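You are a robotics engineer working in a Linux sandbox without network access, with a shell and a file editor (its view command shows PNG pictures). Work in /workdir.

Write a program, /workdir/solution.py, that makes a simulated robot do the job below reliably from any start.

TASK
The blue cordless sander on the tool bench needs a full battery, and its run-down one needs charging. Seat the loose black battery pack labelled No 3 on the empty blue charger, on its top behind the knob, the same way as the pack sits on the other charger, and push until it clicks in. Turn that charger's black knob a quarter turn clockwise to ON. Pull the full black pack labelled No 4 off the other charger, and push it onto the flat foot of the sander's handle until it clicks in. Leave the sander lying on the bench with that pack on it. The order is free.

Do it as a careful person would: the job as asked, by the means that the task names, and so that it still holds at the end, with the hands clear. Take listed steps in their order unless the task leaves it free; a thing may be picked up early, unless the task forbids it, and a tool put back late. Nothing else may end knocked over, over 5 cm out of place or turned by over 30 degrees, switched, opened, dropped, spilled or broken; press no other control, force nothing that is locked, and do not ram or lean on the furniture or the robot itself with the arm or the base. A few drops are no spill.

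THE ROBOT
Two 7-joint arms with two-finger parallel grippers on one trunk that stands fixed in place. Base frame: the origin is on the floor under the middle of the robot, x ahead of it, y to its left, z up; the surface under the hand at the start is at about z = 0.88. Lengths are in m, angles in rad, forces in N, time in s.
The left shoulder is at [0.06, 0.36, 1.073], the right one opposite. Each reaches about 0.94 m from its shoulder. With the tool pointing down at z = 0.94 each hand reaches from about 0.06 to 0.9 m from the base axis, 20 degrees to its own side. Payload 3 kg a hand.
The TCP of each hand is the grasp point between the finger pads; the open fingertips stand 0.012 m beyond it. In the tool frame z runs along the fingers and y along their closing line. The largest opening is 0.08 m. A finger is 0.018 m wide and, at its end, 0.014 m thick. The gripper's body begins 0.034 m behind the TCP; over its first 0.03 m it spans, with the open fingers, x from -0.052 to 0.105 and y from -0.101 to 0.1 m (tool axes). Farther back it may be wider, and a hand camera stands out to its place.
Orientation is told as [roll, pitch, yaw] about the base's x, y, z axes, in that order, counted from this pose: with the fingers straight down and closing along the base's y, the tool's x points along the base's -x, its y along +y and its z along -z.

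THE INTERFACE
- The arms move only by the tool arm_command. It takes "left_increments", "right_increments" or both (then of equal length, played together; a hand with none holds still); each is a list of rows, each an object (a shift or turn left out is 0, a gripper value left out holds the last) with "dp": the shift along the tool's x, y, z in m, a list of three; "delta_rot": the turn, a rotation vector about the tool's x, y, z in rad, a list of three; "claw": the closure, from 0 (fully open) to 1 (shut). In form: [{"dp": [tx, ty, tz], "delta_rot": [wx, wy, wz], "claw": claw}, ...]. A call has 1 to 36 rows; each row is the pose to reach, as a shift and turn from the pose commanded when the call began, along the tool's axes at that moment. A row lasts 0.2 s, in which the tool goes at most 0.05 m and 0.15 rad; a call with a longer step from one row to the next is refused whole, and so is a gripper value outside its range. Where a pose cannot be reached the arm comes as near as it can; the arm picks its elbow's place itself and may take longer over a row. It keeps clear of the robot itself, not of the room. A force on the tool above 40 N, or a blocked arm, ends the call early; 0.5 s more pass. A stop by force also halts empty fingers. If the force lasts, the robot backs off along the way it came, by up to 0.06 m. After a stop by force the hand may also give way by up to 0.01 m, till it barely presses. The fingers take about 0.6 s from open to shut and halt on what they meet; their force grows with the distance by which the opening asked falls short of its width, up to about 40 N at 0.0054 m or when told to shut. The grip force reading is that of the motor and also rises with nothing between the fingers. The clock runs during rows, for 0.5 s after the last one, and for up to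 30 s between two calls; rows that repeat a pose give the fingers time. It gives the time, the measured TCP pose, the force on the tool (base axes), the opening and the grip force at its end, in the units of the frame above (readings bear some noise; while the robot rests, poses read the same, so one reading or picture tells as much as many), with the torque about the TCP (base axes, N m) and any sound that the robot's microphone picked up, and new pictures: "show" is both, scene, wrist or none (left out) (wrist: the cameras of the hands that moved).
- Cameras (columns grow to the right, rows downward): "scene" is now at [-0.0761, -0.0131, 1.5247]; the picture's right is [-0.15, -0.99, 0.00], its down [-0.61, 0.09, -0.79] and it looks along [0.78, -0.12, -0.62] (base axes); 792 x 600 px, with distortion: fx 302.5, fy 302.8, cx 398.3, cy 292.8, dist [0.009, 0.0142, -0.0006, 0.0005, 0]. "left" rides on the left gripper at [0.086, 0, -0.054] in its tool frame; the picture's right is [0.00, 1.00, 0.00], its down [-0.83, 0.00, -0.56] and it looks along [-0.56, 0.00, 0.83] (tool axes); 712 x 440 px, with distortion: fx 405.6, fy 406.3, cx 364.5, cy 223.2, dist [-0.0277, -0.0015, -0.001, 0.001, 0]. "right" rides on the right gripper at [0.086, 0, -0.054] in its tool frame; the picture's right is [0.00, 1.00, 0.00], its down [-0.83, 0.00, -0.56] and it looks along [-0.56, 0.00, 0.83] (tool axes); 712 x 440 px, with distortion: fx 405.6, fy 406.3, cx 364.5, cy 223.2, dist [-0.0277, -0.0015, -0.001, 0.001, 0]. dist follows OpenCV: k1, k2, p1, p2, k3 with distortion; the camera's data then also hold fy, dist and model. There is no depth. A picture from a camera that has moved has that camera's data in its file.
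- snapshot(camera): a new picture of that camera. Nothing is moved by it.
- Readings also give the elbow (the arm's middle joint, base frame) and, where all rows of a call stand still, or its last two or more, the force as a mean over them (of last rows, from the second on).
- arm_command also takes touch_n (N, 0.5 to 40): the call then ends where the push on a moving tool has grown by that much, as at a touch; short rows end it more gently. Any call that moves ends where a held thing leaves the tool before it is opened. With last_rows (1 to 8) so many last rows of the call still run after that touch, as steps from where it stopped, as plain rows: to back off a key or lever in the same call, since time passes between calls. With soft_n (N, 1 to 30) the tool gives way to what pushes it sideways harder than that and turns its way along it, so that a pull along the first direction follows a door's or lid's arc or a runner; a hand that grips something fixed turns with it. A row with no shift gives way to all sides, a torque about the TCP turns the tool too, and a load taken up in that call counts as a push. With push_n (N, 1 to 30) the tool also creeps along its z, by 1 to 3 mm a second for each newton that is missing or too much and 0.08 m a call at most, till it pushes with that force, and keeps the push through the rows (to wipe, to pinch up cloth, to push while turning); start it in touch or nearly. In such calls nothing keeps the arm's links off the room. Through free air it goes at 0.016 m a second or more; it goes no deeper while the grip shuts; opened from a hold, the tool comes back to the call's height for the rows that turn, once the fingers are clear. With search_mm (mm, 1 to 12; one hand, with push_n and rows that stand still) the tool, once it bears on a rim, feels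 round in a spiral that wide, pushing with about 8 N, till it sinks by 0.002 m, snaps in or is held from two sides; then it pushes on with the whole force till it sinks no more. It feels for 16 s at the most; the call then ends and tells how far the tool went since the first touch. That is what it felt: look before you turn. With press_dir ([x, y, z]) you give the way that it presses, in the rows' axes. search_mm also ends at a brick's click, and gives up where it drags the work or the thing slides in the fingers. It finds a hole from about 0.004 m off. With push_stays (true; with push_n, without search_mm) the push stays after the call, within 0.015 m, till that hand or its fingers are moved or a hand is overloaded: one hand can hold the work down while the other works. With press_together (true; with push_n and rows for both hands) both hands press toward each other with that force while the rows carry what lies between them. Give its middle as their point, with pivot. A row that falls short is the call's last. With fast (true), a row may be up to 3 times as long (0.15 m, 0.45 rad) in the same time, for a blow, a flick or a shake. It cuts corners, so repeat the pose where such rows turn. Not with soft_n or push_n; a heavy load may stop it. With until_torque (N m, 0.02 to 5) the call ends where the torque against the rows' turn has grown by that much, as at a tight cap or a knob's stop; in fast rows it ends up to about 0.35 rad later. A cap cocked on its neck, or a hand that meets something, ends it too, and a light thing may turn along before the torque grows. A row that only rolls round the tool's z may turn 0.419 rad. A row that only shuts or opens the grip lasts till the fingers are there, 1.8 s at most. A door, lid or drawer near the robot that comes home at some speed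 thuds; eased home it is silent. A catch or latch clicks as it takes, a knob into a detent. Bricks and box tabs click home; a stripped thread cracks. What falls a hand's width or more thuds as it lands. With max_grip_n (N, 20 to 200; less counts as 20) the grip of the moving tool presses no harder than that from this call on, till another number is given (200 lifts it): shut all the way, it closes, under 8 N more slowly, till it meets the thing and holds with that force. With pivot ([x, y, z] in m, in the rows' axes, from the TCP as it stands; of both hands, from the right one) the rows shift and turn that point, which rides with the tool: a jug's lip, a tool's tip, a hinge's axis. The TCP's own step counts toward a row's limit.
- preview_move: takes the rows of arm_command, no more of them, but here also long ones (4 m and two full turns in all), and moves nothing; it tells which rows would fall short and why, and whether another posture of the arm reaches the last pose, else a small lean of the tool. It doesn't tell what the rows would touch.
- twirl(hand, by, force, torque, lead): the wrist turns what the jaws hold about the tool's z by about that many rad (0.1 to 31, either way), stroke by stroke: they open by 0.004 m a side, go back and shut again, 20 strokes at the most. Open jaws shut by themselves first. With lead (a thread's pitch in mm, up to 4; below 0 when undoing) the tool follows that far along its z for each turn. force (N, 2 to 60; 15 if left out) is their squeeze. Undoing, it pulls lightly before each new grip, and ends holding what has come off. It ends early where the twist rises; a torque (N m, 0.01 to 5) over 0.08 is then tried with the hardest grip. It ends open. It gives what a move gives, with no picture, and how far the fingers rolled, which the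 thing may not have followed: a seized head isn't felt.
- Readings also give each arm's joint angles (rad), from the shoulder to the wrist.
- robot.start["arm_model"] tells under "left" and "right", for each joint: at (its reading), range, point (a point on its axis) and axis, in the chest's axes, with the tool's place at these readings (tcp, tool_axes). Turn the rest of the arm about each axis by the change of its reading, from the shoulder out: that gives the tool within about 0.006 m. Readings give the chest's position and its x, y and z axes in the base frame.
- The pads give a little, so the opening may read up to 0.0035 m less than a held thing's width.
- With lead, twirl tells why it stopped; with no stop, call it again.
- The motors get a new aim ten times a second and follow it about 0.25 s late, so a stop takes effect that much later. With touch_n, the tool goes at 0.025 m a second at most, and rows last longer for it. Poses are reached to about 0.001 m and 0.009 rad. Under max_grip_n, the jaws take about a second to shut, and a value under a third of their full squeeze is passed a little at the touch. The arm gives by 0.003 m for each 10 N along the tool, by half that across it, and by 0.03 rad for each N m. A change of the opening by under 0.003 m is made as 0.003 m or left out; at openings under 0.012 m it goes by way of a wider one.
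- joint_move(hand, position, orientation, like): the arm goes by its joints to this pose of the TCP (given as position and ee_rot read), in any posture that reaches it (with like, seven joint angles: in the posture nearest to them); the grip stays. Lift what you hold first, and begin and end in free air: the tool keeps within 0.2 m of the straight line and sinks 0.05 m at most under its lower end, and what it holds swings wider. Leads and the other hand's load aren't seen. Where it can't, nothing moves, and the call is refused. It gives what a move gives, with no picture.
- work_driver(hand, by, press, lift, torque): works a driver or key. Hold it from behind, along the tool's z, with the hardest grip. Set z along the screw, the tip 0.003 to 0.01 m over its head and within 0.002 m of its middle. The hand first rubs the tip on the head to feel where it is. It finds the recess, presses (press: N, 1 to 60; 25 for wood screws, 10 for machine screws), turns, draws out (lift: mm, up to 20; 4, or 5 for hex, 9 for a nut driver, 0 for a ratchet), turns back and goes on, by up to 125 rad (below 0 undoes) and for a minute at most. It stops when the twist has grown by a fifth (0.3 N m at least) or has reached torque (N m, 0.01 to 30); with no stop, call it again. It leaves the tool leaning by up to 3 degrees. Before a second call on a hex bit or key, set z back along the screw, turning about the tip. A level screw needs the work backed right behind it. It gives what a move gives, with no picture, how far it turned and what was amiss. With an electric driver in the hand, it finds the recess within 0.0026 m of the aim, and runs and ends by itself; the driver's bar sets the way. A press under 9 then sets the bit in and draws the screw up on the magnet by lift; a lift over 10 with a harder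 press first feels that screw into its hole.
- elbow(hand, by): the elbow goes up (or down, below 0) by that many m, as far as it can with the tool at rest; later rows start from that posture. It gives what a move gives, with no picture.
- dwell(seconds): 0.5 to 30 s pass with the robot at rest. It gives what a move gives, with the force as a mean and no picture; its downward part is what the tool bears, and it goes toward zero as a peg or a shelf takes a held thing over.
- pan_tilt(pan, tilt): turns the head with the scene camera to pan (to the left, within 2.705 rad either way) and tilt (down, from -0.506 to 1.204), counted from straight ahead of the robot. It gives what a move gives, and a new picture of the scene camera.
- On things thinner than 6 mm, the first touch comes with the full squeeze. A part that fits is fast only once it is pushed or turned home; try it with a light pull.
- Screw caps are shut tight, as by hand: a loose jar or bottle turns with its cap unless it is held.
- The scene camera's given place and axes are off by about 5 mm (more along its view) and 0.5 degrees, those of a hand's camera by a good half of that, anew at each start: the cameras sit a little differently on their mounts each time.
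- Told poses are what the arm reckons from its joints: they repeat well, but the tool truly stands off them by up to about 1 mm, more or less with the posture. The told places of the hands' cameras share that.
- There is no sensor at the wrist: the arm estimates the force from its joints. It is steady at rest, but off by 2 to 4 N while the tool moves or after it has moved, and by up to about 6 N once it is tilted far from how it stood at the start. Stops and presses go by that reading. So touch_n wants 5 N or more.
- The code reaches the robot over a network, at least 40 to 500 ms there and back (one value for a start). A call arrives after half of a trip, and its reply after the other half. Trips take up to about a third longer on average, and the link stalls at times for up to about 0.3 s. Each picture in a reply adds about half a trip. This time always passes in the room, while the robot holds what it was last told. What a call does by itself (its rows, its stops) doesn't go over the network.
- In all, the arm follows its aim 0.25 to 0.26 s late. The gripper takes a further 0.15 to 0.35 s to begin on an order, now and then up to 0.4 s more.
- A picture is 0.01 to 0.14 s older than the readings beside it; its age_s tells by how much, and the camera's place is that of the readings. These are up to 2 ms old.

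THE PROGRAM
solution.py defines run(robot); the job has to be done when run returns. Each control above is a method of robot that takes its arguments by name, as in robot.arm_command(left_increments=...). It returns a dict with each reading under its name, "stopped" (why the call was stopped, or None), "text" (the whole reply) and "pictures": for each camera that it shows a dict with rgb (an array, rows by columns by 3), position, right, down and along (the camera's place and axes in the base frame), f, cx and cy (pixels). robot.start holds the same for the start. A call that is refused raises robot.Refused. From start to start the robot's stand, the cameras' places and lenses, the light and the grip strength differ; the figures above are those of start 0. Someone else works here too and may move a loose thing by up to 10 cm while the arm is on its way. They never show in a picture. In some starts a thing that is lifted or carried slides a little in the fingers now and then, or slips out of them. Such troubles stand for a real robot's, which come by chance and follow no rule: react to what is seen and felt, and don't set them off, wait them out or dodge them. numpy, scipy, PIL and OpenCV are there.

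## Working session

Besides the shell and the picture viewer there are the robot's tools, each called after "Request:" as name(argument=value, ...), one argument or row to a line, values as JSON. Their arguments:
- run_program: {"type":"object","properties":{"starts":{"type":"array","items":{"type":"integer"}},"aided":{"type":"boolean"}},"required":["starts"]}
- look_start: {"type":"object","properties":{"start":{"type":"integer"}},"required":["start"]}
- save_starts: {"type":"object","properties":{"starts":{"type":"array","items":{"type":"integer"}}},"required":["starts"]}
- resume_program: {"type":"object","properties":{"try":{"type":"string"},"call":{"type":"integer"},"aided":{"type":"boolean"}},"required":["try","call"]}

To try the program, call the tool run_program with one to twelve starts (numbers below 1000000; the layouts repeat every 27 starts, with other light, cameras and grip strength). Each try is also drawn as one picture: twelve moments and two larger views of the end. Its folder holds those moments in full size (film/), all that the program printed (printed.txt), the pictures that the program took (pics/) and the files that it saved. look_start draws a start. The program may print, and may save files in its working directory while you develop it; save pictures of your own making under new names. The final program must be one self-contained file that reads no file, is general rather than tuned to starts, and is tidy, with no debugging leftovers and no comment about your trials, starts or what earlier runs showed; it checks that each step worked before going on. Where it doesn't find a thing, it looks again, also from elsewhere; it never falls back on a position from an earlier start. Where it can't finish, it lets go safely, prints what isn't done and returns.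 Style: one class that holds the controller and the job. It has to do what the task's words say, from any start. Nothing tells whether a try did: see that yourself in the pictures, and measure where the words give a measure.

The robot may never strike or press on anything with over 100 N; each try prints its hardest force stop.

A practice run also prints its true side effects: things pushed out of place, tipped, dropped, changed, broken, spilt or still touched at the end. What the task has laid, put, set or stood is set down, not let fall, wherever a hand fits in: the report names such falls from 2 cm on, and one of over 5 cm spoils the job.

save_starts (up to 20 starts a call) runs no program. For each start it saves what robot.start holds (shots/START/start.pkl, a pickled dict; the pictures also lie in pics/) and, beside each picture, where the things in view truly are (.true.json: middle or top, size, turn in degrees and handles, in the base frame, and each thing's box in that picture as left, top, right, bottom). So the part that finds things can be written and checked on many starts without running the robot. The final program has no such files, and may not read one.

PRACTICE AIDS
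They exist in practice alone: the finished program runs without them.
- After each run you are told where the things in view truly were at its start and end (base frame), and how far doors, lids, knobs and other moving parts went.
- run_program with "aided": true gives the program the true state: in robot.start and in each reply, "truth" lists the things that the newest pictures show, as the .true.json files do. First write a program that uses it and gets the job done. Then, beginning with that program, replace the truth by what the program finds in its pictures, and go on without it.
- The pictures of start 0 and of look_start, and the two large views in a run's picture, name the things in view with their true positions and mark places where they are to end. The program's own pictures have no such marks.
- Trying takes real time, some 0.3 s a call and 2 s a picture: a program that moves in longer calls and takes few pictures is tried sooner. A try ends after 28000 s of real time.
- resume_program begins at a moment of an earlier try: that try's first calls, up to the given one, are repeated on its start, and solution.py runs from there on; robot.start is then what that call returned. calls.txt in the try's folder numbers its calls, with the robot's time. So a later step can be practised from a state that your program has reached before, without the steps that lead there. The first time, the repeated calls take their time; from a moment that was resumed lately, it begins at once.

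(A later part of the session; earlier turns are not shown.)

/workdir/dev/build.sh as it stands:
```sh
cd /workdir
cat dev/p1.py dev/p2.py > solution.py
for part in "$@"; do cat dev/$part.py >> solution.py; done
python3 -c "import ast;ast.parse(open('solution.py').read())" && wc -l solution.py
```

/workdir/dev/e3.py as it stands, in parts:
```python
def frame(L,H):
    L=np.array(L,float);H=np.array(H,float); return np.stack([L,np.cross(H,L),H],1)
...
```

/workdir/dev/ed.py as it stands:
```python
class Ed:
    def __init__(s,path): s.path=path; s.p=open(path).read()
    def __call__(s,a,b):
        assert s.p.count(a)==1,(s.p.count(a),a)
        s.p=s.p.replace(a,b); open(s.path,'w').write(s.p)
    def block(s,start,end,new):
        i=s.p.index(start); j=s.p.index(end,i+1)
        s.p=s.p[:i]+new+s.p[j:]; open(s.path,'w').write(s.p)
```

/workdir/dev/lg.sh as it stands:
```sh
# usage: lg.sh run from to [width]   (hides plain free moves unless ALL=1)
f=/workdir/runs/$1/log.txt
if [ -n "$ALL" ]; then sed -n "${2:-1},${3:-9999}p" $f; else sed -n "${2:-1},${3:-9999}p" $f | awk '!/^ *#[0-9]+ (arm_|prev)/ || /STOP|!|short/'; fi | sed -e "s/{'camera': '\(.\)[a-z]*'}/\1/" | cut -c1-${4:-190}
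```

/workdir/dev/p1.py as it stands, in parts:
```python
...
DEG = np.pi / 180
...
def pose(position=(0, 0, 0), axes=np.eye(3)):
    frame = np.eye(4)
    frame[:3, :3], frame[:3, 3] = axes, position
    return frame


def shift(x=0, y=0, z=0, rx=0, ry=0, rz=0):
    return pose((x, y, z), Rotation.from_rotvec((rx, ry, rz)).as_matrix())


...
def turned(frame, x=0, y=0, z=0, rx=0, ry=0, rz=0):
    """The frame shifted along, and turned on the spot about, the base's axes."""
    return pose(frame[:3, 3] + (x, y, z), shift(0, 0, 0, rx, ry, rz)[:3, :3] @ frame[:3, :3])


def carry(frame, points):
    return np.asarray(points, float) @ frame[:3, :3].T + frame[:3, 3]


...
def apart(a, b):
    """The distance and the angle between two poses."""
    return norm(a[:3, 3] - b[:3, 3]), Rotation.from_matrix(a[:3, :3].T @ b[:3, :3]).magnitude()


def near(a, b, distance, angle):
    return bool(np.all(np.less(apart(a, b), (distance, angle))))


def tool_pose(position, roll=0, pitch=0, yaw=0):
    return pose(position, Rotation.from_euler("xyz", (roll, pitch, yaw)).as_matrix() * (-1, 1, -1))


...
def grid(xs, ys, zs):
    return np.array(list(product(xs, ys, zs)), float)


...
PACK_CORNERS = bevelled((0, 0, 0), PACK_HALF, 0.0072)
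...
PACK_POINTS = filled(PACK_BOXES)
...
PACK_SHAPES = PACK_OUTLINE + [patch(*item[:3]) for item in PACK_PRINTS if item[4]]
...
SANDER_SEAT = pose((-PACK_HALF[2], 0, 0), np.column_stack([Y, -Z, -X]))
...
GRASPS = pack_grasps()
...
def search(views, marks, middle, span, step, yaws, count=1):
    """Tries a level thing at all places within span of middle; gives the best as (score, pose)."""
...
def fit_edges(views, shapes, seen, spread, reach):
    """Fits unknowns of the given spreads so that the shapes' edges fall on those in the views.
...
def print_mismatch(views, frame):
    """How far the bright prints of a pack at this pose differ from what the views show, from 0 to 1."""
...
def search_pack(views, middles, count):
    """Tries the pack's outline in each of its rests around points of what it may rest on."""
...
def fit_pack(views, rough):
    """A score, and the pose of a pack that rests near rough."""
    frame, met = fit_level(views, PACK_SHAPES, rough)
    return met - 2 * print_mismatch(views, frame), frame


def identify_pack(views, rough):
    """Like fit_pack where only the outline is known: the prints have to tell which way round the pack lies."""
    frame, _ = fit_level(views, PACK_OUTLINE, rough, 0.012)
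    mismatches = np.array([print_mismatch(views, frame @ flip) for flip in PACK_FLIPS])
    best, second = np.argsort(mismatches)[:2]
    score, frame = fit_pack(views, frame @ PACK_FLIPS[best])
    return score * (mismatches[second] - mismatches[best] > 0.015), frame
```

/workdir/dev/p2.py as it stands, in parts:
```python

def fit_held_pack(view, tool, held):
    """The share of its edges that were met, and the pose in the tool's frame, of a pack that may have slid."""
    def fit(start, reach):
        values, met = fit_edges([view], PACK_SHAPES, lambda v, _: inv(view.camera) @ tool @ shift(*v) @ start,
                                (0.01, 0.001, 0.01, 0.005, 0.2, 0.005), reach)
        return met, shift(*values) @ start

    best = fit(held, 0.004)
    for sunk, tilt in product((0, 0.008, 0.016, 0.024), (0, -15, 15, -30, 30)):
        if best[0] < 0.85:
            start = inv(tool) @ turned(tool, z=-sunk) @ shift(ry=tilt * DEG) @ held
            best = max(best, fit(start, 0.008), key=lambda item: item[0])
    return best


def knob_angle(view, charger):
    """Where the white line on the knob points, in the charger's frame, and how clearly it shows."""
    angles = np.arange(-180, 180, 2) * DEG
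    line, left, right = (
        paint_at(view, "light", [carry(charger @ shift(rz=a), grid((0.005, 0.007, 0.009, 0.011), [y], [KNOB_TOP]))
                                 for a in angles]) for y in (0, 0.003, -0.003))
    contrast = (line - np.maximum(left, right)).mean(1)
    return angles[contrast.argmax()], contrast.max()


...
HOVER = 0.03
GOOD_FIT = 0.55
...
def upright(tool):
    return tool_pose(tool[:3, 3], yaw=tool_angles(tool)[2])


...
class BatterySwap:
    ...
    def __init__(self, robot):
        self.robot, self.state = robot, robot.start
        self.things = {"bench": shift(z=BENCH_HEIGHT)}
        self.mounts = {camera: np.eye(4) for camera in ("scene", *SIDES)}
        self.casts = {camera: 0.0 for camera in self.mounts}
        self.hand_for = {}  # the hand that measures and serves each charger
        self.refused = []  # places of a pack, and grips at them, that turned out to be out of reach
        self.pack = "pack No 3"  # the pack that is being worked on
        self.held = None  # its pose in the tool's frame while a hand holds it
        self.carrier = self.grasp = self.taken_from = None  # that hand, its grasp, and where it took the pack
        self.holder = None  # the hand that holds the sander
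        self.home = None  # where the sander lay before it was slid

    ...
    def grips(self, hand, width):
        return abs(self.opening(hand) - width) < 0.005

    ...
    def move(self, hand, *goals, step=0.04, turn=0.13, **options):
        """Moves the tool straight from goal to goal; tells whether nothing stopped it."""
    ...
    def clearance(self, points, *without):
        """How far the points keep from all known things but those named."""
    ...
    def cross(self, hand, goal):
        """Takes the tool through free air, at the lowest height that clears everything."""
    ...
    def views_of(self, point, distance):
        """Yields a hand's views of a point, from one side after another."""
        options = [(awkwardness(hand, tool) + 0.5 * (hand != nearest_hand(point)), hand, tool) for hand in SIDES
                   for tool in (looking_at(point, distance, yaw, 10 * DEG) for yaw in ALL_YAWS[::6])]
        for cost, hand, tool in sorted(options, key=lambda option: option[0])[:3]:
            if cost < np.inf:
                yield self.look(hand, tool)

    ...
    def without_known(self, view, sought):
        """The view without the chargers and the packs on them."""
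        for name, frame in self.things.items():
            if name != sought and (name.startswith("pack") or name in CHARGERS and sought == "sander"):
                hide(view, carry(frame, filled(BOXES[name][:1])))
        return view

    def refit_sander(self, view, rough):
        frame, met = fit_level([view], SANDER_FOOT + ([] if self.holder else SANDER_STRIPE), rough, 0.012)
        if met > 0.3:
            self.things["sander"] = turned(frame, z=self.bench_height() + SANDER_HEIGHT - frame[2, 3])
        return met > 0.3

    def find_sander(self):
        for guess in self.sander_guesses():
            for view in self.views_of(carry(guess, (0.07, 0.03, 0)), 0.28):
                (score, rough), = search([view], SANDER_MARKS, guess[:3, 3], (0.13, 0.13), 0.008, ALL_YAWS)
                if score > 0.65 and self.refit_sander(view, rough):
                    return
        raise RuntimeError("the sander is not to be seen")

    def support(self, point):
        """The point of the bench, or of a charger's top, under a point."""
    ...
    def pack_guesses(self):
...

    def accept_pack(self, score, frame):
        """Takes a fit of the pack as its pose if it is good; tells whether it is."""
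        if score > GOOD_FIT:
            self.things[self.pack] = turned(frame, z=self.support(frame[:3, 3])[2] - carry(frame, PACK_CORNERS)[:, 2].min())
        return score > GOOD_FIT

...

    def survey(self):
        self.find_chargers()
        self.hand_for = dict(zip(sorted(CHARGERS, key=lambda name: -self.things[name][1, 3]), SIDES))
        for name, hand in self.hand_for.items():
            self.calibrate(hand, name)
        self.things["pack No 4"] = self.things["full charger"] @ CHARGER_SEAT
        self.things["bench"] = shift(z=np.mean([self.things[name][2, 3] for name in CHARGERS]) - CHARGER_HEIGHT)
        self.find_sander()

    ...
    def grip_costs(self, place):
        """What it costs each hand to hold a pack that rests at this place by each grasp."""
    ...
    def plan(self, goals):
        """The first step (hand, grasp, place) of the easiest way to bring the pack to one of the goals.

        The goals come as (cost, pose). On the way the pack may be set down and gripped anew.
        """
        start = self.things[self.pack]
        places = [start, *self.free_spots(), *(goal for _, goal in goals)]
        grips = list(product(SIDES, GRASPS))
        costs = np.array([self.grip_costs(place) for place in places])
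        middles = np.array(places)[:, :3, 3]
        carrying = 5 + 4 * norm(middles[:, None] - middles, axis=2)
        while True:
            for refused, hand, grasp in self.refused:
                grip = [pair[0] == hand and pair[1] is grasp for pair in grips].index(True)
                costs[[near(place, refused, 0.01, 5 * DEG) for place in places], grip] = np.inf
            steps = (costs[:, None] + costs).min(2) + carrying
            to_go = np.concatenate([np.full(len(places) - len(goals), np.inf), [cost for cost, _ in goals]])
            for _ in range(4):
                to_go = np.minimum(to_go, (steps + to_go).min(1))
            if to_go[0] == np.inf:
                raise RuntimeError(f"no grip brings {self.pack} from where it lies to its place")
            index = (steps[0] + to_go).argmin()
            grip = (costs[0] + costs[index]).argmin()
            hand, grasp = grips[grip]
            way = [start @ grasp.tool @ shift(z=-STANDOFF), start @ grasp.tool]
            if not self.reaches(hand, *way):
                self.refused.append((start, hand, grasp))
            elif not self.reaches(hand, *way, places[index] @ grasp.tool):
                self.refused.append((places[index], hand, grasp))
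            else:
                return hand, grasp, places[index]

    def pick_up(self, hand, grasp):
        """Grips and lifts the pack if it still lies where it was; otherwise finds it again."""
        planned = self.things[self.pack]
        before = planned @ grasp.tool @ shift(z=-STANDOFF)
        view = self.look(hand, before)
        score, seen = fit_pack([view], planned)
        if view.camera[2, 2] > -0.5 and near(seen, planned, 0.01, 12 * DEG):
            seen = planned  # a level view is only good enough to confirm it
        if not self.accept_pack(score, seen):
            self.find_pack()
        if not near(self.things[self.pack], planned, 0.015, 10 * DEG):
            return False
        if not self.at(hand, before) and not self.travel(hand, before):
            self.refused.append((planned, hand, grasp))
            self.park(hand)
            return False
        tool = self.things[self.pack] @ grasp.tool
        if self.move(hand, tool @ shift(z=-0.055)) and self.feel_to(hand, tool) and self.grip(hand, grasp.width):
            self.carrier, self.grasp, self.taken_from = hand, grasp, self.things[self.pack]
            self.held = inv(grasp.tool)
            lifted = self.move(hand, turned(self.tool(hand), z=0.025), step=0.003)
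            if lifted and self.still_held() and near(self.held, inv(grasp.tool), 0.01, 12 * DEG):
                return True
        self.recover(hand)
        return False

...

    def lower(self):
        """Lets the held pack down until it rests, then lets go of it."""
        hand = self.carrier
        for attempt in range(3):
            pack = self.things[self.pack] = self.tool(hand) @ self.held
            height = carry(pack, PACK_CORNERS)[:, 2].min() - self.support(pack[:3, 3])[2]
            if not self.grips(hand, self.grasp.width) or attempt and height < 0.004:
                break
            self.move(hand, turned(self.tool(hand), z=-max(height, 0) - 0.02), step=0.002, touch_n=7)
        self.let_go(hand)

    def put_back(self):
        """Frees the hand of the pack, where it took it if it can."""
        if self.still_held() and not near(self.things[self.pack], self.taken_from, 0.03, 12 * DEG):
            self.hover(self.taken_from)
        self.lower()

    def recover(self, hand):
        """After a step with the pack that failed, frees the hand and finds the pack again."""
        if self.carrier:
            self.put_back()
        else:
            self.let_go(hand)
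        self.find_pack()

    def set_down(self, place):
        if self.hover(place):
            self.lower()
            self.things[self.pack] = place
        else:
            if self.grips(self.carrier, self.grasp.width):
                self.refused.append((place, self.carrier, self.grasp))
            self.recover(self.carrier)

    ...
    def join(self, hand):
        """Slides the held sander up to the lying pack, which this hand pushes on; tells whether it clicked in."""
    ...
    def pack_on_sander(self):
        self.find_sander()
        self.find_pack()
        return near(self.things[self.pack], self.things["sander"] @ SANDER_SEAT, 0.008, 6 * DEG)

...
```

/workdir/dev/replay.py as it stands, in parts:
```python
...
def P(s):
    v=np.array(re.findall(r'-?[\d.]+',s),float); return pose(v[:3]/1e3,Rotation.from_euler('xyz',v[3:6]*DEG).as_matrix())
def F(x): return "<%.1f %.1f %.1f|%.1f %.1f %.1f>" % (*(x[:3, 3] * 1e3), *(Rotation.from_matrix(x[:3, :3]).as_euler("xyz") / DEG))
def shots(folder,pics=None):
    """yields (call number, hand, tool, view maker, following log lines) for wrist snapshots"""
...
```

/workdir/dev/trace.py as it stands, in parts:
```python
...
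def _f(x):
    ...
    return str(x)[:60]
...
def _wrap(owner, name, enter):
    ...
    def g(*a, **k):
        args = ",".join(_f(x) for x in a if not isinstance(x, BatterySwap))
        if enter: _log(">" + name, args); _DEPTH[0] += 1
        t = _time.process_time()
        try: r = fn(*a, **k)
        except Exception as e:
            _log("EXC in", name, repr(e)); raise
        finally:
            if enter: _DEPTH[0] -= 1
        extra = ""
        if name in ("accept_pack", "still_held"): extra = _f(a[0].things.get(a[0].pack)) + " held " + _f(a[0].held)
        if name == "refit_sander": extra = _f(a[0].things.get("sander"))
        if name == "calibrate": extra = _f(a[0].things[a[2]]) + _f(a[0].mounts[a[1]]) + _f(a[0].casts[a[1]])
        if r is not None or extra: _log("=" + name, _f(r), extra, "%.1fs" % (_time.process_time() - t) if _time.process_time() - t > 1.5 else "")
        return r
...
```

```bash
cd /workdir; mkdir -p data/r15; for s in 0 1 2 3; do mkdir -p data/r15/s$s; cp runs/015_start$s/log.txt runs/015_start$s/pics/* data/r15/s$s/ 2>/dev/null; done; cp solution.py dev/sol_r15.py; n=$(grep -n '>hold_sander' runs/015_start1/log.txt | head -1| cut -d: -f1); sh dev/lg.sh 015_start1 $n $((n+135)) 200 | head -90; grep -n "STOP" runs/015_start1/log.txt | grep -v TOUCH | cut -c1-260
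```

```text
  >hold_sander right
   #158 snap r Tb(384 -97 916 y-165 t90)
   =refit_sander True <417.0 -340.6 915.1|0.0 0.0 -0.6> 
  >join left
   >slide_sander <398.2 -155.3 914.7|0.0 0.0 -75.1>,arr
   >line_up left,0
    #166 snap l Tc(399.7 -156.8 916 y-75 t90)
    =fit_pack (0.632,<383.4 -97.6 914.2|-90.0 0.0 14.9>)  
    =accept_pack True <383.4 -97.6 915.1|-90.0 0.0 14.9> held <11.3 0.2 31.5|87.6 44.4 179.6> 
    =refit_sander True <398.3 -155.1 915.1|-0.2 0.0 -74.1> 
    #169 snap l Tc(394.4 -136.4 916 y-76 t90)
    =fit_pack (0.628,<383.5 -97.5 914.3|-90.0 0.0 14.6>)  
    =accept_pack True <383.5 -97.5 915.1|-90.0 0.0 14.6> held <11.3 0.2 31.5|87.6 44.4 179.6> 
    =refit_sander True <393.6 -135.7 915.1|0.0 0.0 -75.8> 
   =line_up True  
   >push_on left
    >press left,[0.2529, -0.9675, -0.0],0.060
     #184 arm_  l n2 t357 p[377.4,-73.1,920.0] r[-0.4,-14.1,-75.7] F[-6.1,24.6,-3.1] o40.0 q[52,8,2,138,14,22,-35] !heard: snap
    =press True  
   =push_on True  
  =join True  
  >return_sander True
   >slide_sander <417.0 -340.6 915.1|0.0 0.0 -0.6>,arr,pack No 4
   >let_go right,0.200
  >pack_on_sander 
   >find_sander 
    #195 snap r Tc(418.1 -340 916 y-1 t90) Tb(387 -339 916 y-91 t90)
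    =search ((0.850,<414.8 -341.8 913.8|0.0 0.0 0.0>))  
    =refit_sander True <417.1 -340.8 915.1|0.0 0.0 -2.8> 
   >find_pack 
    #197 snap r
    =fit_pack (0.731,<387.5 -338.7 911.1|-90.0 0.0 -90.9>)  
    =identify_pack (0.731,<387.5 -338.7 911.1|-90.0 0.0 -90.9>)  
    =fit_pack (-0.079,<397.8 -333.8 910.2|180.0 0.0 88.9>)  
    =identify_pack (-0.000,<397.8 -333.8 910.2|180.0 0.0 88.9>)  
    =fit_pack (0.159,<381.4 -360.2 948.8|176.2 -90.0 0.0>)  
    =identify_pack (0.159,<381.4 -360.2 948.8|176.2 -90.0 0.0>)  
    =fit_pack (-0.486,<417.8 -351.0 909.8|0.0 0.0 -158.9>)  
    =identify_pack (-0.000,<417.8 -351.0 909.8|0.0 0.0 -158.9>)  
    =accept_pack True <387.5 -338.7 915.1|-90.0 0.0 -90.9> held <11.3 0.2 31.5|87.6 44.4 179.6> 
  =pack_on_sander False  
  >lay_pack right
   EXC in plan RuntimeError('no grip brings pack No 4 from where it lies to its place')
   EXC in lay_pack RuntimeError('no grip brings pack No 4 from where it lies to its place')
  EXC in fit_sander RuntimeError('no grip brings pack No 4 from where it lies to its place')
 >free_hands 
 >fit_sander 
  >pack_on_sander 
   >find_sander 
    #202 snap r
    =search ((0.850,<423.1 -342.8 915.1|0.0 0.0 0.0>))  
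    =refit_sander True <416.9 -344.5 915.1|0.0 0.0 -1.5> 
   >find_pack 
    #204 snap r
    =fit_pack (0.740,<387.4 -339.1 911.5|-90.0 0.0 -90.8>)  
    =identify_pack (0.740,<387.4 -339.1 911.5|-90.0 0.0 -90.8>)  
    =fit_pack (-0.161,<390.9 -336.0 912.3|0.0 0.0 80.2>)  
    =identify_pack (-0.000,<390.9 -336.0 912.3|0.0 0.0 80.2>)  
    =fit_pack (-0.372,<396.8 -355.6 934.8|-150.0 90.0 0.0>)  
    =identify_pack (-0.372,<396.8 -355.6 934.8|-150.0 90.0 0.0>)  
    =fit_pack (-0.455,<416.8 -352.2 912.5|0.0 0.0 -158.5>)  
    =identify_pack (-0.455,<416.8 -352.2 912.5|0.0 0.0 -158.5>)  
    =accept_pack True <387.4 -339.1 915.1|-90.0 0.0 -90.8> held <11.3 0.2 31.5|87.6 44.4 179.6> 
  =pack_on_sander False  
  >lay_pack right
   EXC in plan RuntimeError('no grip brings pack No 4 from where it lies to its place')
   EXC in lay_pack RuntimeError('no grip brings pack No 4 from where it lies to its place')
  EXC in fit_sander RuntimeError('no grip brings pack No 4 from where it lies to its place')
 >free_hands 
 >fit_sander 
  >pack_on_sander 
   >find_sander 
    #209 snap r
    =search ((0.866,<414.9 -346.5 915.1|0.0 0.0 0.0>))  
    =refit_sander True <416.9 -344.6 915.1|0.0 0.0 -1.3> 
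   >find_pack 
    #211 snap r
    =fit_pack (0.714,<387.3 -339.1 911.3|-90.0 0.0 -90.9>)  
    =identify_pack (0.714,<387.3 -339.1 911.3|-90.0 0.0 -90.9>)  
    =fit_pack (-0.058,<397.4 -334.4 910.6|180.0 0.0 -91.2>)  
    =identify_pack (-0.000,<397.4 -334.4 910.6|180.0 0.0 -91.2>)  
    =fit_pack (-0.371,<397.5 -354.8 933.9|-152.3 90.0 0.0>)  
    =identify_pack (-0.371,<397.5 -354.8 933.9|-152.3 90.0 0.0>)  
    =fit_pack (-0.455,<416.1 -352.2 910.5|0.0 0.0 -160.7>)  
    =identify_pack (-0.000,<416.1 -352.2 910.5|0.0 0.0 -160.7>)  
    =accept_pack True <387.3 -339.1 915.1|-90.0 0.0 -90.9> held <11.3 0.2 31.5|87.6 44.4 179.6> 
  =pack_on_sander False  1.5s
113:  #69 arm_ {'until_torque': 0.8} r n21 t129 p[540.0,34.7,959.3] r[-0.1,0.1,-45.1] F[-1.3,0.5,0.0] o10.9 q[64,22,-27,109,12,52,76] STOP row 21 (right hand): the torque grew by the amount asked; the commanded pose is now the me !heard: click
163:     #91 arm_  l n9 t171 p[383.3,-53.6,1052.2] r[-0.4,0.7,-60.2] F[0.0,-1.2,-0.8] o32.5 q[24,-3,27,124,2,59,-10] STOP row 3 (left hand): the held thing left the tool; the commanded pose is now the measured on !heard: thud
204:     #107 arm_  r n20 t205 p[385.2,10.1,999.7] r[0.4,45.3,115.8] F[0.0,-1.0,-2.4] o15.6 q[64,11,-2,117,-35,84,-40] STOP row 4 (right hand): the held thing left the tool; the commanded pose is now the measured o
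249:     #125 arm_  r n9 t244 p[380.0,-57.0,999.3] r[-1.3,-28.9,150.2] F[0.2,-0.5,0.9] o72.0 q[55,-7,-21,137,27,64,-131] STOP row 6 (right hand): the force on the tool passed its limit at 50 N (the readings are from 
260:       #128 arm_  r n20 t248 p[380.4,-53.0,1031.1] r[0.1,-0.5,149.3] F[-1.0,-0.9,-2.2] o0.0 q[53,-15,-9,141,-2,54,-104] STOP row 8 (right hand): the held thing left the tool; the commanded pose is now the measured o
```

View /workdir/runs/015_start0/film.png

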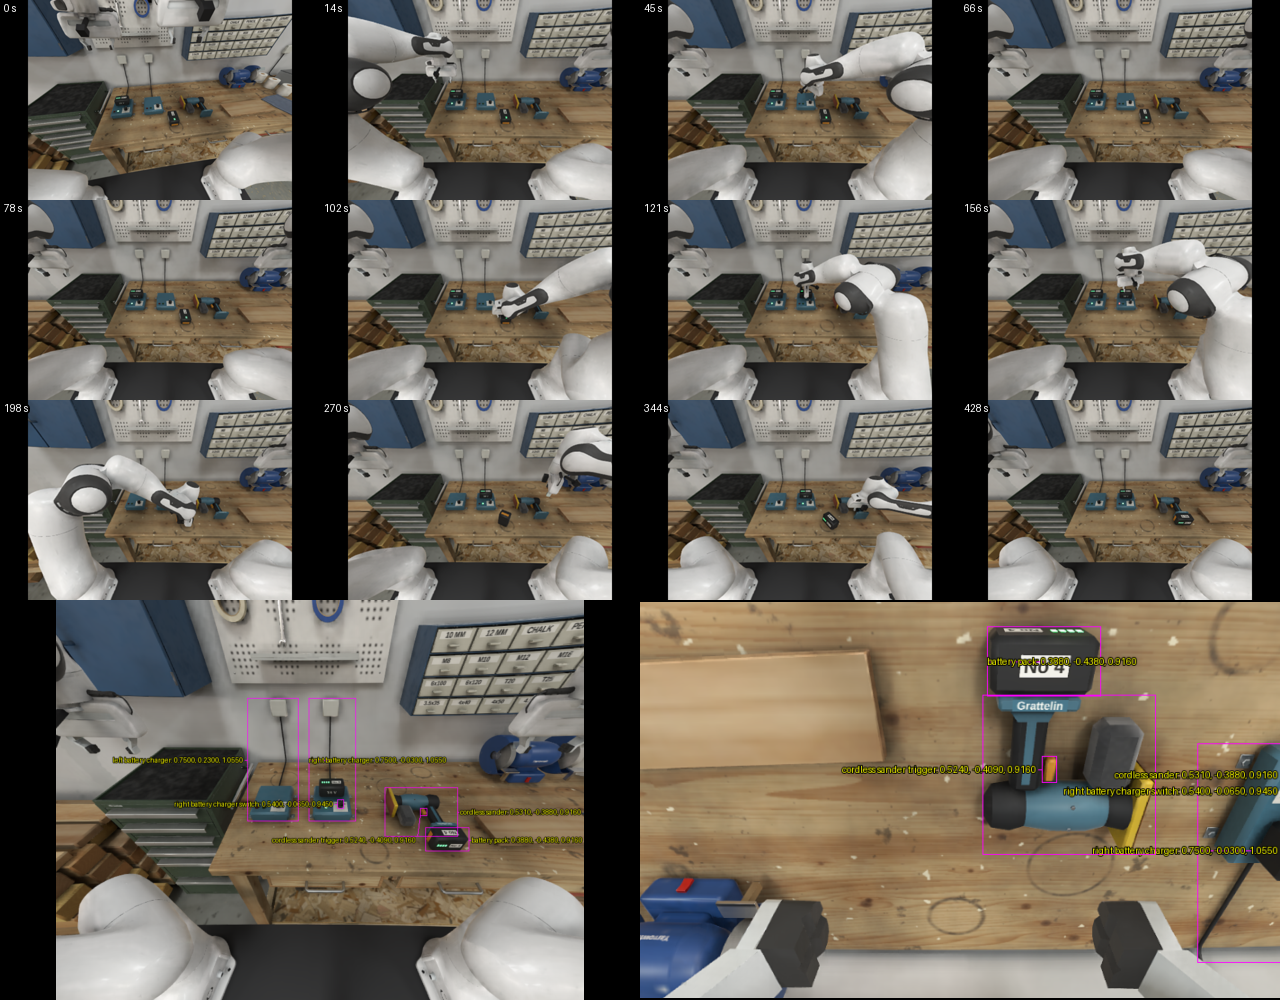

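```bash
cd /workdir; ALL=1 sh dev/lg.sh 015_start1 150 285 200 | grep -v -E "identify|fit_pack|prev" | sed 's/; the commanded.*!/ !/; s/; the comm.*//; s/ held <.*//' | cut -c1-185
```

```text
    =accept_pack True <629.5 329.6 959.6|0.0 0.0 90.1>
    #84 arm_  l n1 t158 p[629.4,329.8,1015.3] r[0.1,0.1,-90.2] F[1.0,-0.2,-0.8] o80.1 q[3,7,0,118,0,55,-87]
    #85 arm_ {'touch_n': 8} l n11 t160 p[629.7,329.9,961.2] r[0.1,0.1,-89.7] F[0.1,-1.9,-0.9] o80.1 q[3,11,0,121,0,47,-87]
    #86 arm_  l n1 t162 p[629.8,329.8,960.3] r[0.1,0.1,-89.7] F[1.9,-1.8,-1.0] o72.3 q[3,12,0,121,0,47,-87]
    #87 arm_  l n1 t163 p[629.9,329.8,960.3] r[0.1,0.0,-89.8] F[3.8,-2.0,1.6] o72.0 q[3,12,0,121,0,47,-87]
    #88 arm_  l n9 t165 p[629.4,329.8,985.2] r[0.0,0.0,-89.7] F[-1.3,-1.0,-6.3] o72.0 q[3,9,0,120,0,51,-87] !heard: pop
    #89 snap l Tb(630 330 985 y-90 t0)
    =fit_held_pack (0.965,<-0.6 -0.3 1.1|179.7 -0.5 -0.1>)  
    =still_held True <629.1 329.2 984.1|-0.3 0.5 90.3>
   =pick_up True  
   >set_down <380.6 -56.3 908.7|0.0 0.0 120.0>
    >hover <380.6 -56.3 908.7|0.0 0.0 120.0>
     #90 arm_  l n20 t170 p[421.0,4.2,1051.3] r[-0.3,0.4,-64.7] F[0.0,-0.4,-6.6] o72.0 q[21,-6,23,128,3,58,-22]
     #91 arm_  l n9 t171 p[383.3,-53.6,1052.2] r[-0.4,0.7,-60.2] F[0.0,-1.2,-0.8] o32.5 q[24,-3,27,124,2,59,-10] STOP row 3 (left hand): the held thing left the tool
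     =still_held False <383.3 -54.2 1051.1|0.1 -0.2 119.8>
    =hover False  
    >recover left
     >put_back 
      =still_held False <383.3 -54.2 1051.1|0.1 -0.2 119.8>
      >let_go left
       #92 arm_  l n1 t173 p[383.4,-53.8,1052.1] r[-0.4,0.6,-60.3] F[0.5,0.8,0.3] o80.1 q[24,-3,27,124,2,59,-10]
       #93 arm_  l n4 t174 p[384.5,-53.9,1127.3] r[-0.4,0.6,-60.2] F[-0.3,1.0,-1.0] o80.1 q[24,-6,27,116,3,70,-11]
     >find_pack 
      #94 arm_  l n19 t178 p[379.6,519.8,1280.4] r[0.1,0.2,0.1] F[1.3,-0.6,-0.1] o80.1 q[-5,-36,-14,120,-8,95,-17]
      #95 arm_  r n16 t182 p[363.1,-87.8,1097.0] r[-0.1,10.2,60.1] F[-0.1,-0.3,-0.6] o80.1 q[47,-20,-4,134,-4,76,-15]
      #96 snap r Tb(396 -16 910 y-65 t0)
      =accept_pack True <398.6 -15.1 909.1|0.0 0.0 115.2>
   =plan (right,G5,<380.6 -56.3 933.7|150.0 -90.0 0.0>)  6.6s
   >pick_up right,G5
    #99 arm_  r n19 t194 p[364.2,61.4,968.4] r[-0.1,44.8,114.8] F[-0.4,0.1,0.3] o80.1 q[67,19,-2,110,-32,85,-36]
    #100 snap r
    =accept_pack True <397.7 -17.2 909.1|0.0 0.0 115.3>
    #101 arm_  r n1 t195 p[366.8,45.7,954.0] r[-0.1,44.8,115.3] F[-0.4,0.1,-1.5] o80.1 q[67,18,-2,114,-33,82,-36]
    #102 arm_ {'touch_n': 8} r n12 t198 p[385.0,10.7,916.3] r[0.1,45.2,115.5] F[-0.9,2.4,0.7] o80.1 q[64,19,-3,120,-36,75,-35]
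    #103 arm_  r n1 t200 p[384.6,10.2,916.3] r[0.1,45.1,115.5] F[-1.6,1.5,2.1] o72.0 q[64,19,-3,120,-36,75,-35]
    #104 arm_  r n1 t201 p[384.7,10.5,916.1] r[0.2,45.1,115.5] F[0.4,1.4,0.6] o72.0 q[64,19,-3,120,-36,75,-35]
    #105 arm_  r n9 t203 p[384.9,10.7,940.0] r[0.2,44.8,115.5] F[-0.5,-1.2,-7.6] o72.0 q[64,16,-3,119,-35,77,-36]
    #106 snap r Tb(398 -16 933 y-65 t0)
    =fit_held_pack (1.000,<16.6 -0.6 27.7|-179.7 45.2 -179.6>)  
    =still_held True <398.8 -17.3 932.0|0.2 -0.4 115.1>
   =pick_up True  
   >set_down <380.6 -56.3 933.7|150.0 -90.0 0.0>
    >hover <380.6 -56.3 933.7|150.0 -90.0 0.0>
     #107 arm_  r n20 t205 p[385.2,10.1,999.7] r[0.4,45.3,115.8] F[0.0,-1.0,-2.4] o15.6 q[64,11,-2,117,-35,84,-40] STOP row 4 (right hand): the held thing left the tool
     =still_held False <399.2 -18.0 992.0|0.3 0.2 115.2>
    =hover False  
    >recover right
     >put_back 
      =still_held False <399.2 -18.0 992.0|0.3 0.2 115.2>
      >let_go right
       #108 arm_  r n1 t206 p[385.1,10.3,999.9] r[0.3,45.4,115.7] F[-0.1,-1.1,-2.1] o80.1 q[64,11,-2,117,-35,84,-40]
       #109 arm_  r n4 t207 p[362.2,57.8,1052.6] r[0.4,45.3,115.8] F[-1.1,-0.9,-1.2] o80.1 q[66,13,0,106,-32,94,-41]
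     >find_pack 
      #110 arm_  r n19 t212 p[380.1,-51.0,1096.9] r[0.1,9.8,59.8] F[-0.4,-0.4,0.0] o80.1 q[49,-13,-3,128,-3,75,-13]
      #111 snap r Tb(399 -15 910 y-63 t0)
      =accept_pack True <400.4 -15.1 909.1|0.0 0.0 117.0>
   =plan (right,G5,<380.6 -56.3 933.7|150.0 -90.0 0.0>)  6.9s
   >pick_up right,G5
    #114 arm_  r n19 t224 p[361.9,59.1,967.9] r[0.1,45.3,117.1] F[0.4,-0.8,0.6] o80.1 q[68,19,-2,111,-33,84,-37]
    #115 snap r
    =accept_pack True <400.1 -16.6 909.1|0.0 0.0 117.0>
    #116 arm_  r n1 t225 p[367.8,45.5,953.6] r[-0.2,45.0,117.0] F[-0.2,-1.4,-0.3] o80.1 q[67,18,-2,114,-34,81,-36]
    #117 arm_ {'touch_n': 8} r n11 t228 p[386.0,12.0,916.0] r[-0.2,44.8,116.9] F[0.4,0.9,0.2] o80.1 q[65,19,-4,120,-36,74,-35]
    #118 arm_  r n1 t229 p[386.3,11.6,915.9] r[0.0,44.8,116.9] F[-2.1,1.0,2.2] o72.0 q[65,19,-4,120,-36,74,-35]
    #119 arm_  r n1 t231 p[386.1,10.7,915.6] r[0.1,44.7,116.9] F[-1.7,-0.7,-0.1] o72.0 q[65,18,-4,120,-36,74,-35]
    #120 arm_  r n9 t233 p[387.3,11.0,939.7] r[0.2,45.0,117.1] F[-0.5,-0.6,-7.7] o72.0 q[65,16,-3,120,-36,76,-37]
    #121 snap r Tb(401 -16 934 y-63 t0)
    =fit_held_pack (1.000,<17.5 -0.6 27.8|-179.7 44.8 -179.7>)  
    =still_held True <402.3 -17.3 932.4|0.3 0.2 116.8>
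   =pick_up True  
   >set_down <380.6 -56.3 933.7|150.0 -90.0 0.0>
    >hover <380.6 -56.3 933.7|150.0 -90.0 0.0>
     #122 arm_  r n20 t239 p[386.7,-60.5,1001.5] r[-0.3,-25.7,150.5] F[1.4,0.7,3.7] o71.5 q[56,-7,-21,136,23,63,-129]
     #123 arm_  r n5 t240 p[386.4,-60.4,1001.3] r[-0.8,-45.1,150.8] F[-3.0,-3.5,14.8] o71.5 q[53,1,-25,130,38,80,-141]
     #124 snap r Tb(408 -71 935 y-79 t90)
     =fit_held_pack (0.573,<21.5 -2.0 6.4|-178.0 78.8 -178.0>)  
     =still_held True <396.7 -63.8 981.5|-179.5 -56.1 -29.9>
     #125 arm_  r n9 t244 p[380.0,-57.0,999.3] r[-1.3,-28.9,150.2] F[0.2,-0.5,0.9] o72.0 q[55,-7,-21,137,27,64,-131] STOP row 6 (right hand): the force on the tool passed its limit at 5
     #126 snap r Tb(404 -70 935 y-97 t90)
     =fit_held_pack (0.532,<35.5 -5.3 23.8|-178.1 60.9 -176.7>)  
     =still_held True <400.0 -61.8 961.4|67.0 -89.5 81.6>
    =hover False  2.9s
    >recover right
     >put_back 
      #127 snap r Tb(404 -69 935 y-90 t90)
      =fit_held_pack (0.886,<54.2 -0.0 44.0|-175.7 62.1 -175.8>)  
      =still_held True <403.2 -69.2 934.6|141.6 -88.6 8.5>
      >hover <400.1 -16.6 909.1|0.0 0.0 117.0>
       #128 arm_  r n20 t248 p[380.4,-53.0,1031.1] r[0.1,-0.5,149.3] F[-1.0,-0.9,-2.2] o0.0 q[53,-15,-9,141,-2,54,-104] STOP row 8 (right hand): the held thing left the tool
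       =still_held False <426.6 -80.5 986.6|4.6 -62.6 144.8>
      =hover False  
      >let_go right
       #129 arm_  r n1 t250 p[380.3,-53.1,1031.2] r[0.1,-0.5,149.3] F[-1.3,-0.8,-2.2] o79.6 q[53,-15,-9,141,-2,54,-104]
       #130 arm_  r n4 t251 p[380.9,-53.7,1106.0] r[0.1,-0.5,149.3] F[-1.3,-0.5,-1.6] o79.6 q[52,-20,-8,134,-2,66,-103]
     >find_pack 
      #131 arm_  r n17 t255 p[407.1,-113.8,1097.0] r[0.0,10.0,59.8] F[-1.0,0.2,-0.1] o79.6 q[36,-17,1,131,-4,75,-22]
      #132 snap r Tb(412 -89 935 y-112 t90)
      =accept_pack True <413.8 -89.3 934.1|174.5 -90.0 0.0>
   #133 arm_  r n16 t267 p[380.6,-520.2,1280.0] r[-0.2,0.0,0.0] F[-1.2,-1.0,-0.7] o79.6 q[9,-38,-23,120,-14,96,-11]
   =plan (left,G29,<382.8 -97.3 914.7|-90.0 0.0 14.9>)  7.1s
   >pick_up left,G29
    #136 arm_  l n20 t272 p[419.6,-24.9,1028.4] r[0.0,-13.0,-95.8] F[2.0,2.0,-0.2] o80.1 q[32,-4,13,133,16,45,-62]
    #137 arm_  l n7 t274 p[419.1,-24.3,1018.4] r[0.2,-44.9,-95.6] F[-0.2,3.0,-0.5] o80.1 q[36,-6,6,140,70,38,-109]
    #138 snap l
```

```bash
cd /workdir
cat > dev/t10.py <<'E'
from replay import *
import sys
for folder in sorted(glob.glob('data/r1[245]/s*')):
    txt=open(folder+'/log.txt').read().split('\n'); out=[]
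    try:
      for n,f,tool,make,lines in shots(folder):
        if not any('=fit_held_pack' in l for l in lines[1:2]): continue
        i=txt.index(lines[0]); g=[re.search(r',G(\d+)',l)[1] for l in txt[:i] if '>pick_up' in l][-1]
        nominal=inv(GRASPS[int(g)].tool); v=make(); old=P(re.findall(r'<.*?>',lines[1])[0])
        values, met = fit_edges([v], PACK_SHAPES, lambda x, _: inv(v.camera) @ tool @ shift(*x) @ nominal,(0.01, 0.001, 0.01, 0.005, 0.2, 0.005), 0.008)
        h=shift(*values)@nominal; d,a=apart(h,nominal); d0,a0=apart(old,nominal)
        out.append("G%s %.2f/%.2f(%.0f,%.0f|%.0f,%.0f)"%(g,met,print_mismatch([v],tool@h),d*1e3,a/DEG,d0*1e3,a0/DEG))
    except Exception as e: out.append(repr(e))
    print(folder,' '.join(out))
E
python3 dev/t10.py
```

```text
data/r12/s0 G2 1.00/0.01(1,0|1,0) G2 0.97/0.01(1,0|1,0) G2 0.97/0.01(1,0|1,0) G20 0.95/0.03(1,0|1,0) G20 1.00/0.02(1,0|0,0) G5 1.00/0.06(1,0|1,0) G5 0.97/0.08(2,2|2,2) G5 0.97/0.07(2,2|2,2)
data/r12/s1 G2 1.00/0.04(21,0|21,0) G2 0.97/0.04(21,0|21,0) G2 0.97/0.04(21,0|21,0) G20 0.43/0.41(7,11|17,4) G20 0.33/0.33(3,9|17,5) G20 0.30/0.40(3,5|17,5) G23 1.00/0.06(1,0|1,0) G5 1.00/0.06(2,0|1,0) G5 0.90/0.08(2,3|2,3) G5 0.94/0.08(2,3|2,3)
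data/r12/s2 G2 1.00/0.00(1,0|1,0) G2 0.98/0.00(1,0|1,0) G2 0.97/0.00(1,0|1,0) G20 0.99/0.01(1,0|1,1) G20 1.00/0.01(2,1|2,1) G20 1.00/0.01(2,1|2,1) G23 1.00/0.06(2,0|2,1) G23 0.99/0.06(1,1|1,1) G23 0.99/0.06(2,1|2,1)
data/r12/s3 G2 1.00/0.00(2,1|2,1) G2 0.98/0.00(2,1|2,1) G20 0.97/0.04(2,0|2,0) G20 1.00/0.03(2,0|2,0) G5 1.00/0.06(3,0|3,0) G5 0.97/0.08(1,1|1,1) G5 0.97/0.07(1,1|1,1)
data/r14/s0 G2 1.00/0.00(1,0|1,0) G2 0.97/0.00(1,0|1,0) G2 0.95/0.00(2,0|2,0) G20 0.36/0.40(1,5|24,1) G20 0.96/0.02(2,1|2,1) G20 0.97/0.00(1,1|1,1) G20 0.98/0.00(1,1|1,1) G5 1.00/0.06(1,1|1,1) G5 0.96/0.07(1,2|1,2) G5 0.97/0.07(1,2|1,2) G29 0.81/0.10(2,3|3,3) G29 0.70/0.11(1,1|1,2) G29 0.74/0.11(1,1|1,3)
data/r14/s1 G2 1.00/0.00(2,0|2,0) G2 0.97/0.00(2,0|2,0) G2 0.97/0.00(2,0|2,0) G20 0.95/0.04(1,1|1,1) G23 0.99/0.06(1,0|1,0) G23 0.98/0.06(2,2|1,2) G47 0.73/0.10(1,3|8,1) G47 0.80/0.13(1,1|1,1) G47 0.81/0.13(1,1|1,2)
data/r14/s2 G2 1.00/0.00(1,1|1,1) G2 0.97/0.00(1,0|1,0) G2 0.97/0.00(1,0|1,0) G20 0.99/0.01(1,0|1,0) G20 1.00/0.02(1,0|1,0) G20 1.00/0.02(1,0|1,0) G5 1.00/0.06(2,0|2,0) G5 0.96/0.07(1,2|1,2) G5 0.96/0.07(1,2|1,2) G29 0.79/0.11(1,1|1,1) G29 0.77/0.12(2,1|2,2)
data/r15/s0 G2 1.00/0.00(1,0|1,0) G2 0.97/0.00(1,0|1,0) G2 0.96/0.00(1,0|1,0) G20 0.96/0.03(1,1|1,1) G20 0.98/0.00(1,1|1,1) G20 0.98/0.01(1,1|1,1) G5 1.00/0.06(1,1|2,1) G5 0.95/0.07(1,2|1,2) G5 0.96/0.07(1,2|1,2) G29 0.81/0.11(1,3|1,3) G29 0.69/0.11(1,2|1,2) G29 0.71/0.11(1,1|0,3)
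data/r15/s1 G2 1.00/0.00(1,1|1,1) G2 0.97/0.00(1,0|1,0) G2 0.95/0.00(1,0|1,0) G20 0.97/0.04(1,1|1,1) G5 1.00/0.07(2,0|2,0) G5 1.00/0.07(2,0|2,0) G5 0.40/0.20(12,36|20,34) G5 0.40/0.19(14,27|19,16) G5 0.42/0.20(12,26|41,17) G29 0.81/0.10(1,2|1,2) G29 0.63/0.11(2,2|2,2) G29 0.70/0.11(2,1|2,2)
data/r15/s2 G2 1.00/0.00(0,0|1,0) G2 0.96/0.00(1,0|2,0) G2 0.96/0.00(2,0|2,0) G20 0.98/0.01(1,0|1,0) G20 1.00/0.01(1,0|1,0) G20 1.00/0.01(1,0|1,0) G5 1.00/0.06(2,0|2,0) G5 0.93/0.08(2,3|2,3) G5 0.96/0.07(2,3|2,3) G29 0.81/0.11(1,2|1,2) G29 0.77/0.12(1,1|1,2)
data/r15/s3 G2 1.00/0.00(1,0|1,0) G2 0.98/0.00(2,1|2,1) G2 0.97/0.00(2,1|2,1) G20 0.97/0.04(1,0|1,0) G20 1.00/0.02(2,0|2,0) G20 1.00/0.02(1,0|1,0) G5 1.00/0.06(2,0|2,0) G5 0.98/0.07(2,2|2,2) G5 0.98/0.07(2,2|2,2) G29 0.78/0.10(2,3|2,3) G29 0.60/0.10(4,1|4,2) G29 0.63/0.10(3,1|3,2)
```

```bash
cd /workdir; python3 - <<'E'
import sys; sys.path.insert(0,'dev')
from ed import Ed
e=Ed('dev/p1.py')
e('''def tool_pose(position''','''def levelled(frame):
    """The frame turned so that the steepest of its axes stands upright."""
    axis = frame[:3, abs(frame[2, :3]).argmax()]
    turn, _ = Rotation.align_vectors([Z * np.sign(axis[2])], [axis])
    return pose(frame[:3, 3], turn.as_matrix() @ frame[:3, :3])


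def tool_pose(position''')
e=Ed('dev/p2.py')
e.block('''def fit_held_pack(''','''def knob_angle(''','''def fit_held_pack(view, tool, held):
    """The share of its edges that were met, and the pose in the tool's frame, of a pack that may have slid."""
    values, met = fit_edges([view], PACK_SHAPES, lambda v, _: inv(view.camera) @ tool @ shift(*v) @ held,
                            (0.01, 0.001, 0.01, 0.005, 0.2, 0.005), 0.008)
    return met, shift(*values) @ held


''')
e('''        self.refused = []  # places of a pack, and grips at them, that turned out to be out of reach
''','''        self.setbacks = []  # grips that failed or were out of reach: (place, hand, grasp, added cost)
''')
e('''                if score > 0.65 and self.refit_sander(view, rough):''','''                if score > 0.65 and self.refit_sander(self.without_known(view, "sander"), rough):''')
e.block('''    def accept_pack(''','''    def survey(self):''','''    def resting(self, pack):
        """The pack's pose let down onto what is under its middle."""
        return turned(pack, z=self.support(pack[:3, 3])[2] - carry(pack, PACK_CORNERS)[:, 2].min())

    def accept_pack(self, score, frame):
        """Takes a fit of the pack as its pose if it is good; tells whether it is."""
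        if score > GOOD_FIT:
            self.things[self.pack] = self.resting(frame)
        return score > GOOD_FIT

    def find_pack(self):
        expected = self.things.get(self.pack)
        for guess in self.pack_guesses():
            middles = [self.support(guess + offset) for offset in grid(*[np.arange(-0.14, 0.15, 0.07)] * 2, [0])]
            for view in self.views_of(self.support(guess) + 0.03 * Z, 0.28):
                view = self.without_known(view, self.pack)
                if expected is not None and self.accept_pack(*fit_pack([view], self.resting(levelled(expected)))):
                    return
                fits = [identify_pack([view], frame) for _, frame in search_pack([view], middles, 2)[:4]]
                if fits and self.accept_pack(*max(fits, key=lambda item: item[0])):
                    return
        raise RuntimeError(f"{self.pack} is not to be seen")

''')
e('''        costs = np.array([self.grip_costs(place) for place in places])
''','''        plain = np.array([self.grip_costs(place) for place in places])
''')
e('''            for refused, hand, grasp in self.refused:
                grip = [pair[0] == hand and pair[1] is grasp for pair in grips].index(True)
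                costs[[near(place, refused, 0.01, 5 * DEG) for place in places], grip] = np.inf
''','''            costs = plain.copy()
            for where, hand, grasp, cost in self.setbacks:
                grip = [pair[0] == hand and pair[1] is grasp for pair in grips].index(True)
                costs[[near(place, where, 0.01, 5 * DEG) for place in places], grip] += cost
''')
e('''self.refused.append((start, hand, grasp))''','''self.setbacks.append((start, hand, grasp, np.inf))''')
e('''self.refused.append((places[index], hand, grasp))''','''self.setbacks.append((places[index], hand, grasp, np.inf))''')
e('''self.refused.append((planned, hand, grasp))''','''self.setbacks.append((planned, hand, grasp, np.inf))''')
e.block('''            lifted = self.move(hand, turned(self.tool(hand), z=0.025)''','''    def lower(self):''','''            if self.move(hand, turned(self.tool(hand), z=0.025), step=0.003) and self.well_held():
                return True
        self.setbacks.append((planned, hand, grasp, 1))
        self.recover(hand)
        return False

    def well_held(self):
        """Measures how the pack sits between the fingers; tells whether it is there and has hardly slid."""
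        hand, met = self.carrier, 0.0
        if self.grips(hand, self.grasp.width):
            met, held = fit_held_pack(self.view(hand), self.tool(hand), self.held)
            self.held = held if met > 0.5 else self.held
        self.things[self.pack] = self.tool(hand) @ self.held
        return met > 0.5 and near(self.held, inv(self.grasp.tool), 0.01, 12 * DEG)

    def hover(self, place):
        """Brings the held pack to just above a place, allowing for how it sits in the fingers."""
        hand, above = self.carrier, turned(place, z=HOVER)
        for _ in range(5):
            goal = above @ inv(self.held)
            close = near(self.tool(hand), goal, 0.03, 20 * DEG)
            free = self.move(hand, goal, step=0.01) if close else self.cross(hand, goal)
            if not self.well_held() or not free:
                return False
            if near(self.things[self.pack], above, 0.0015, 1.5 * DEG):
                break
        return near(self.things[self.pack], above, 0.005, 4 * DEG)

''')
e.block('''    def put_back(self):''','''    def recover(self''','''    def put_down(self):
        """Frees the hand of the pack: on the spot if there is room under it, else where it was taken."""
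        below = carry(self.resting(self.tool(self.carrier) @ self.held), PACK_POINTS)
        if self.grips(self.carrier, self.grasp.width) and self.clearance(below, self.pack) < -0.002:
            self.hover(self.taken_from)
        self.lower()

''')
e('''        if self.carrier:
            self.put_back()
        else:''','''        if self.carrier:
            self.put_down()
        else:''')
e('''        if self.carrier:
            self.put_back()
        if''','''        if self.carrier:
            self.put_down()
        if''')
e('''            if self.grips(self.carrier, self.grasp.width):
                self.refused.append((place, self.carrier, self.grasp))
''','''            self.setbacks.append((place, self.carrier, self.grasp, 1))
''')
e('''self.things["sander"] @ SANDER_SEAT, 0.008, 6 * DEG)''','''self.things["sander"] @ SANDER_SEAT, 0.012, 8 * DEG)''')
e=Ed('dev/trace.py')
e.p=e.p.replace('still_held','well_held').replace('put_back','put_down').replace('''+ " held " + _f(a[0].held)''','''+ (" held " + _f(a[0].held) if name == "well_held" else "")'''); open(e.path,'w').write(e.p)
E
sh dev/build.sh trace; grep -n "refused\|still_held\|put_back" solution.py; python3 -c "
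import sys; sys.path.insert(0,'dev')
from replay import *
print(F(levelled(shift(rx=0.1,ry=-1.4,rz=0.2))), F(levelled(shift(rx=3.0,rz=0.2))), F(levelled(shift(rz=0.2))))"
```

```text
1272 solution.py
<0.0 0.0 0.0|11.2 -90.0 0.0> <0.0 0.0 0.0|180.0 0.0 0.0> <0.0 0.0 0.0|0.0 0.0 11.5>
```

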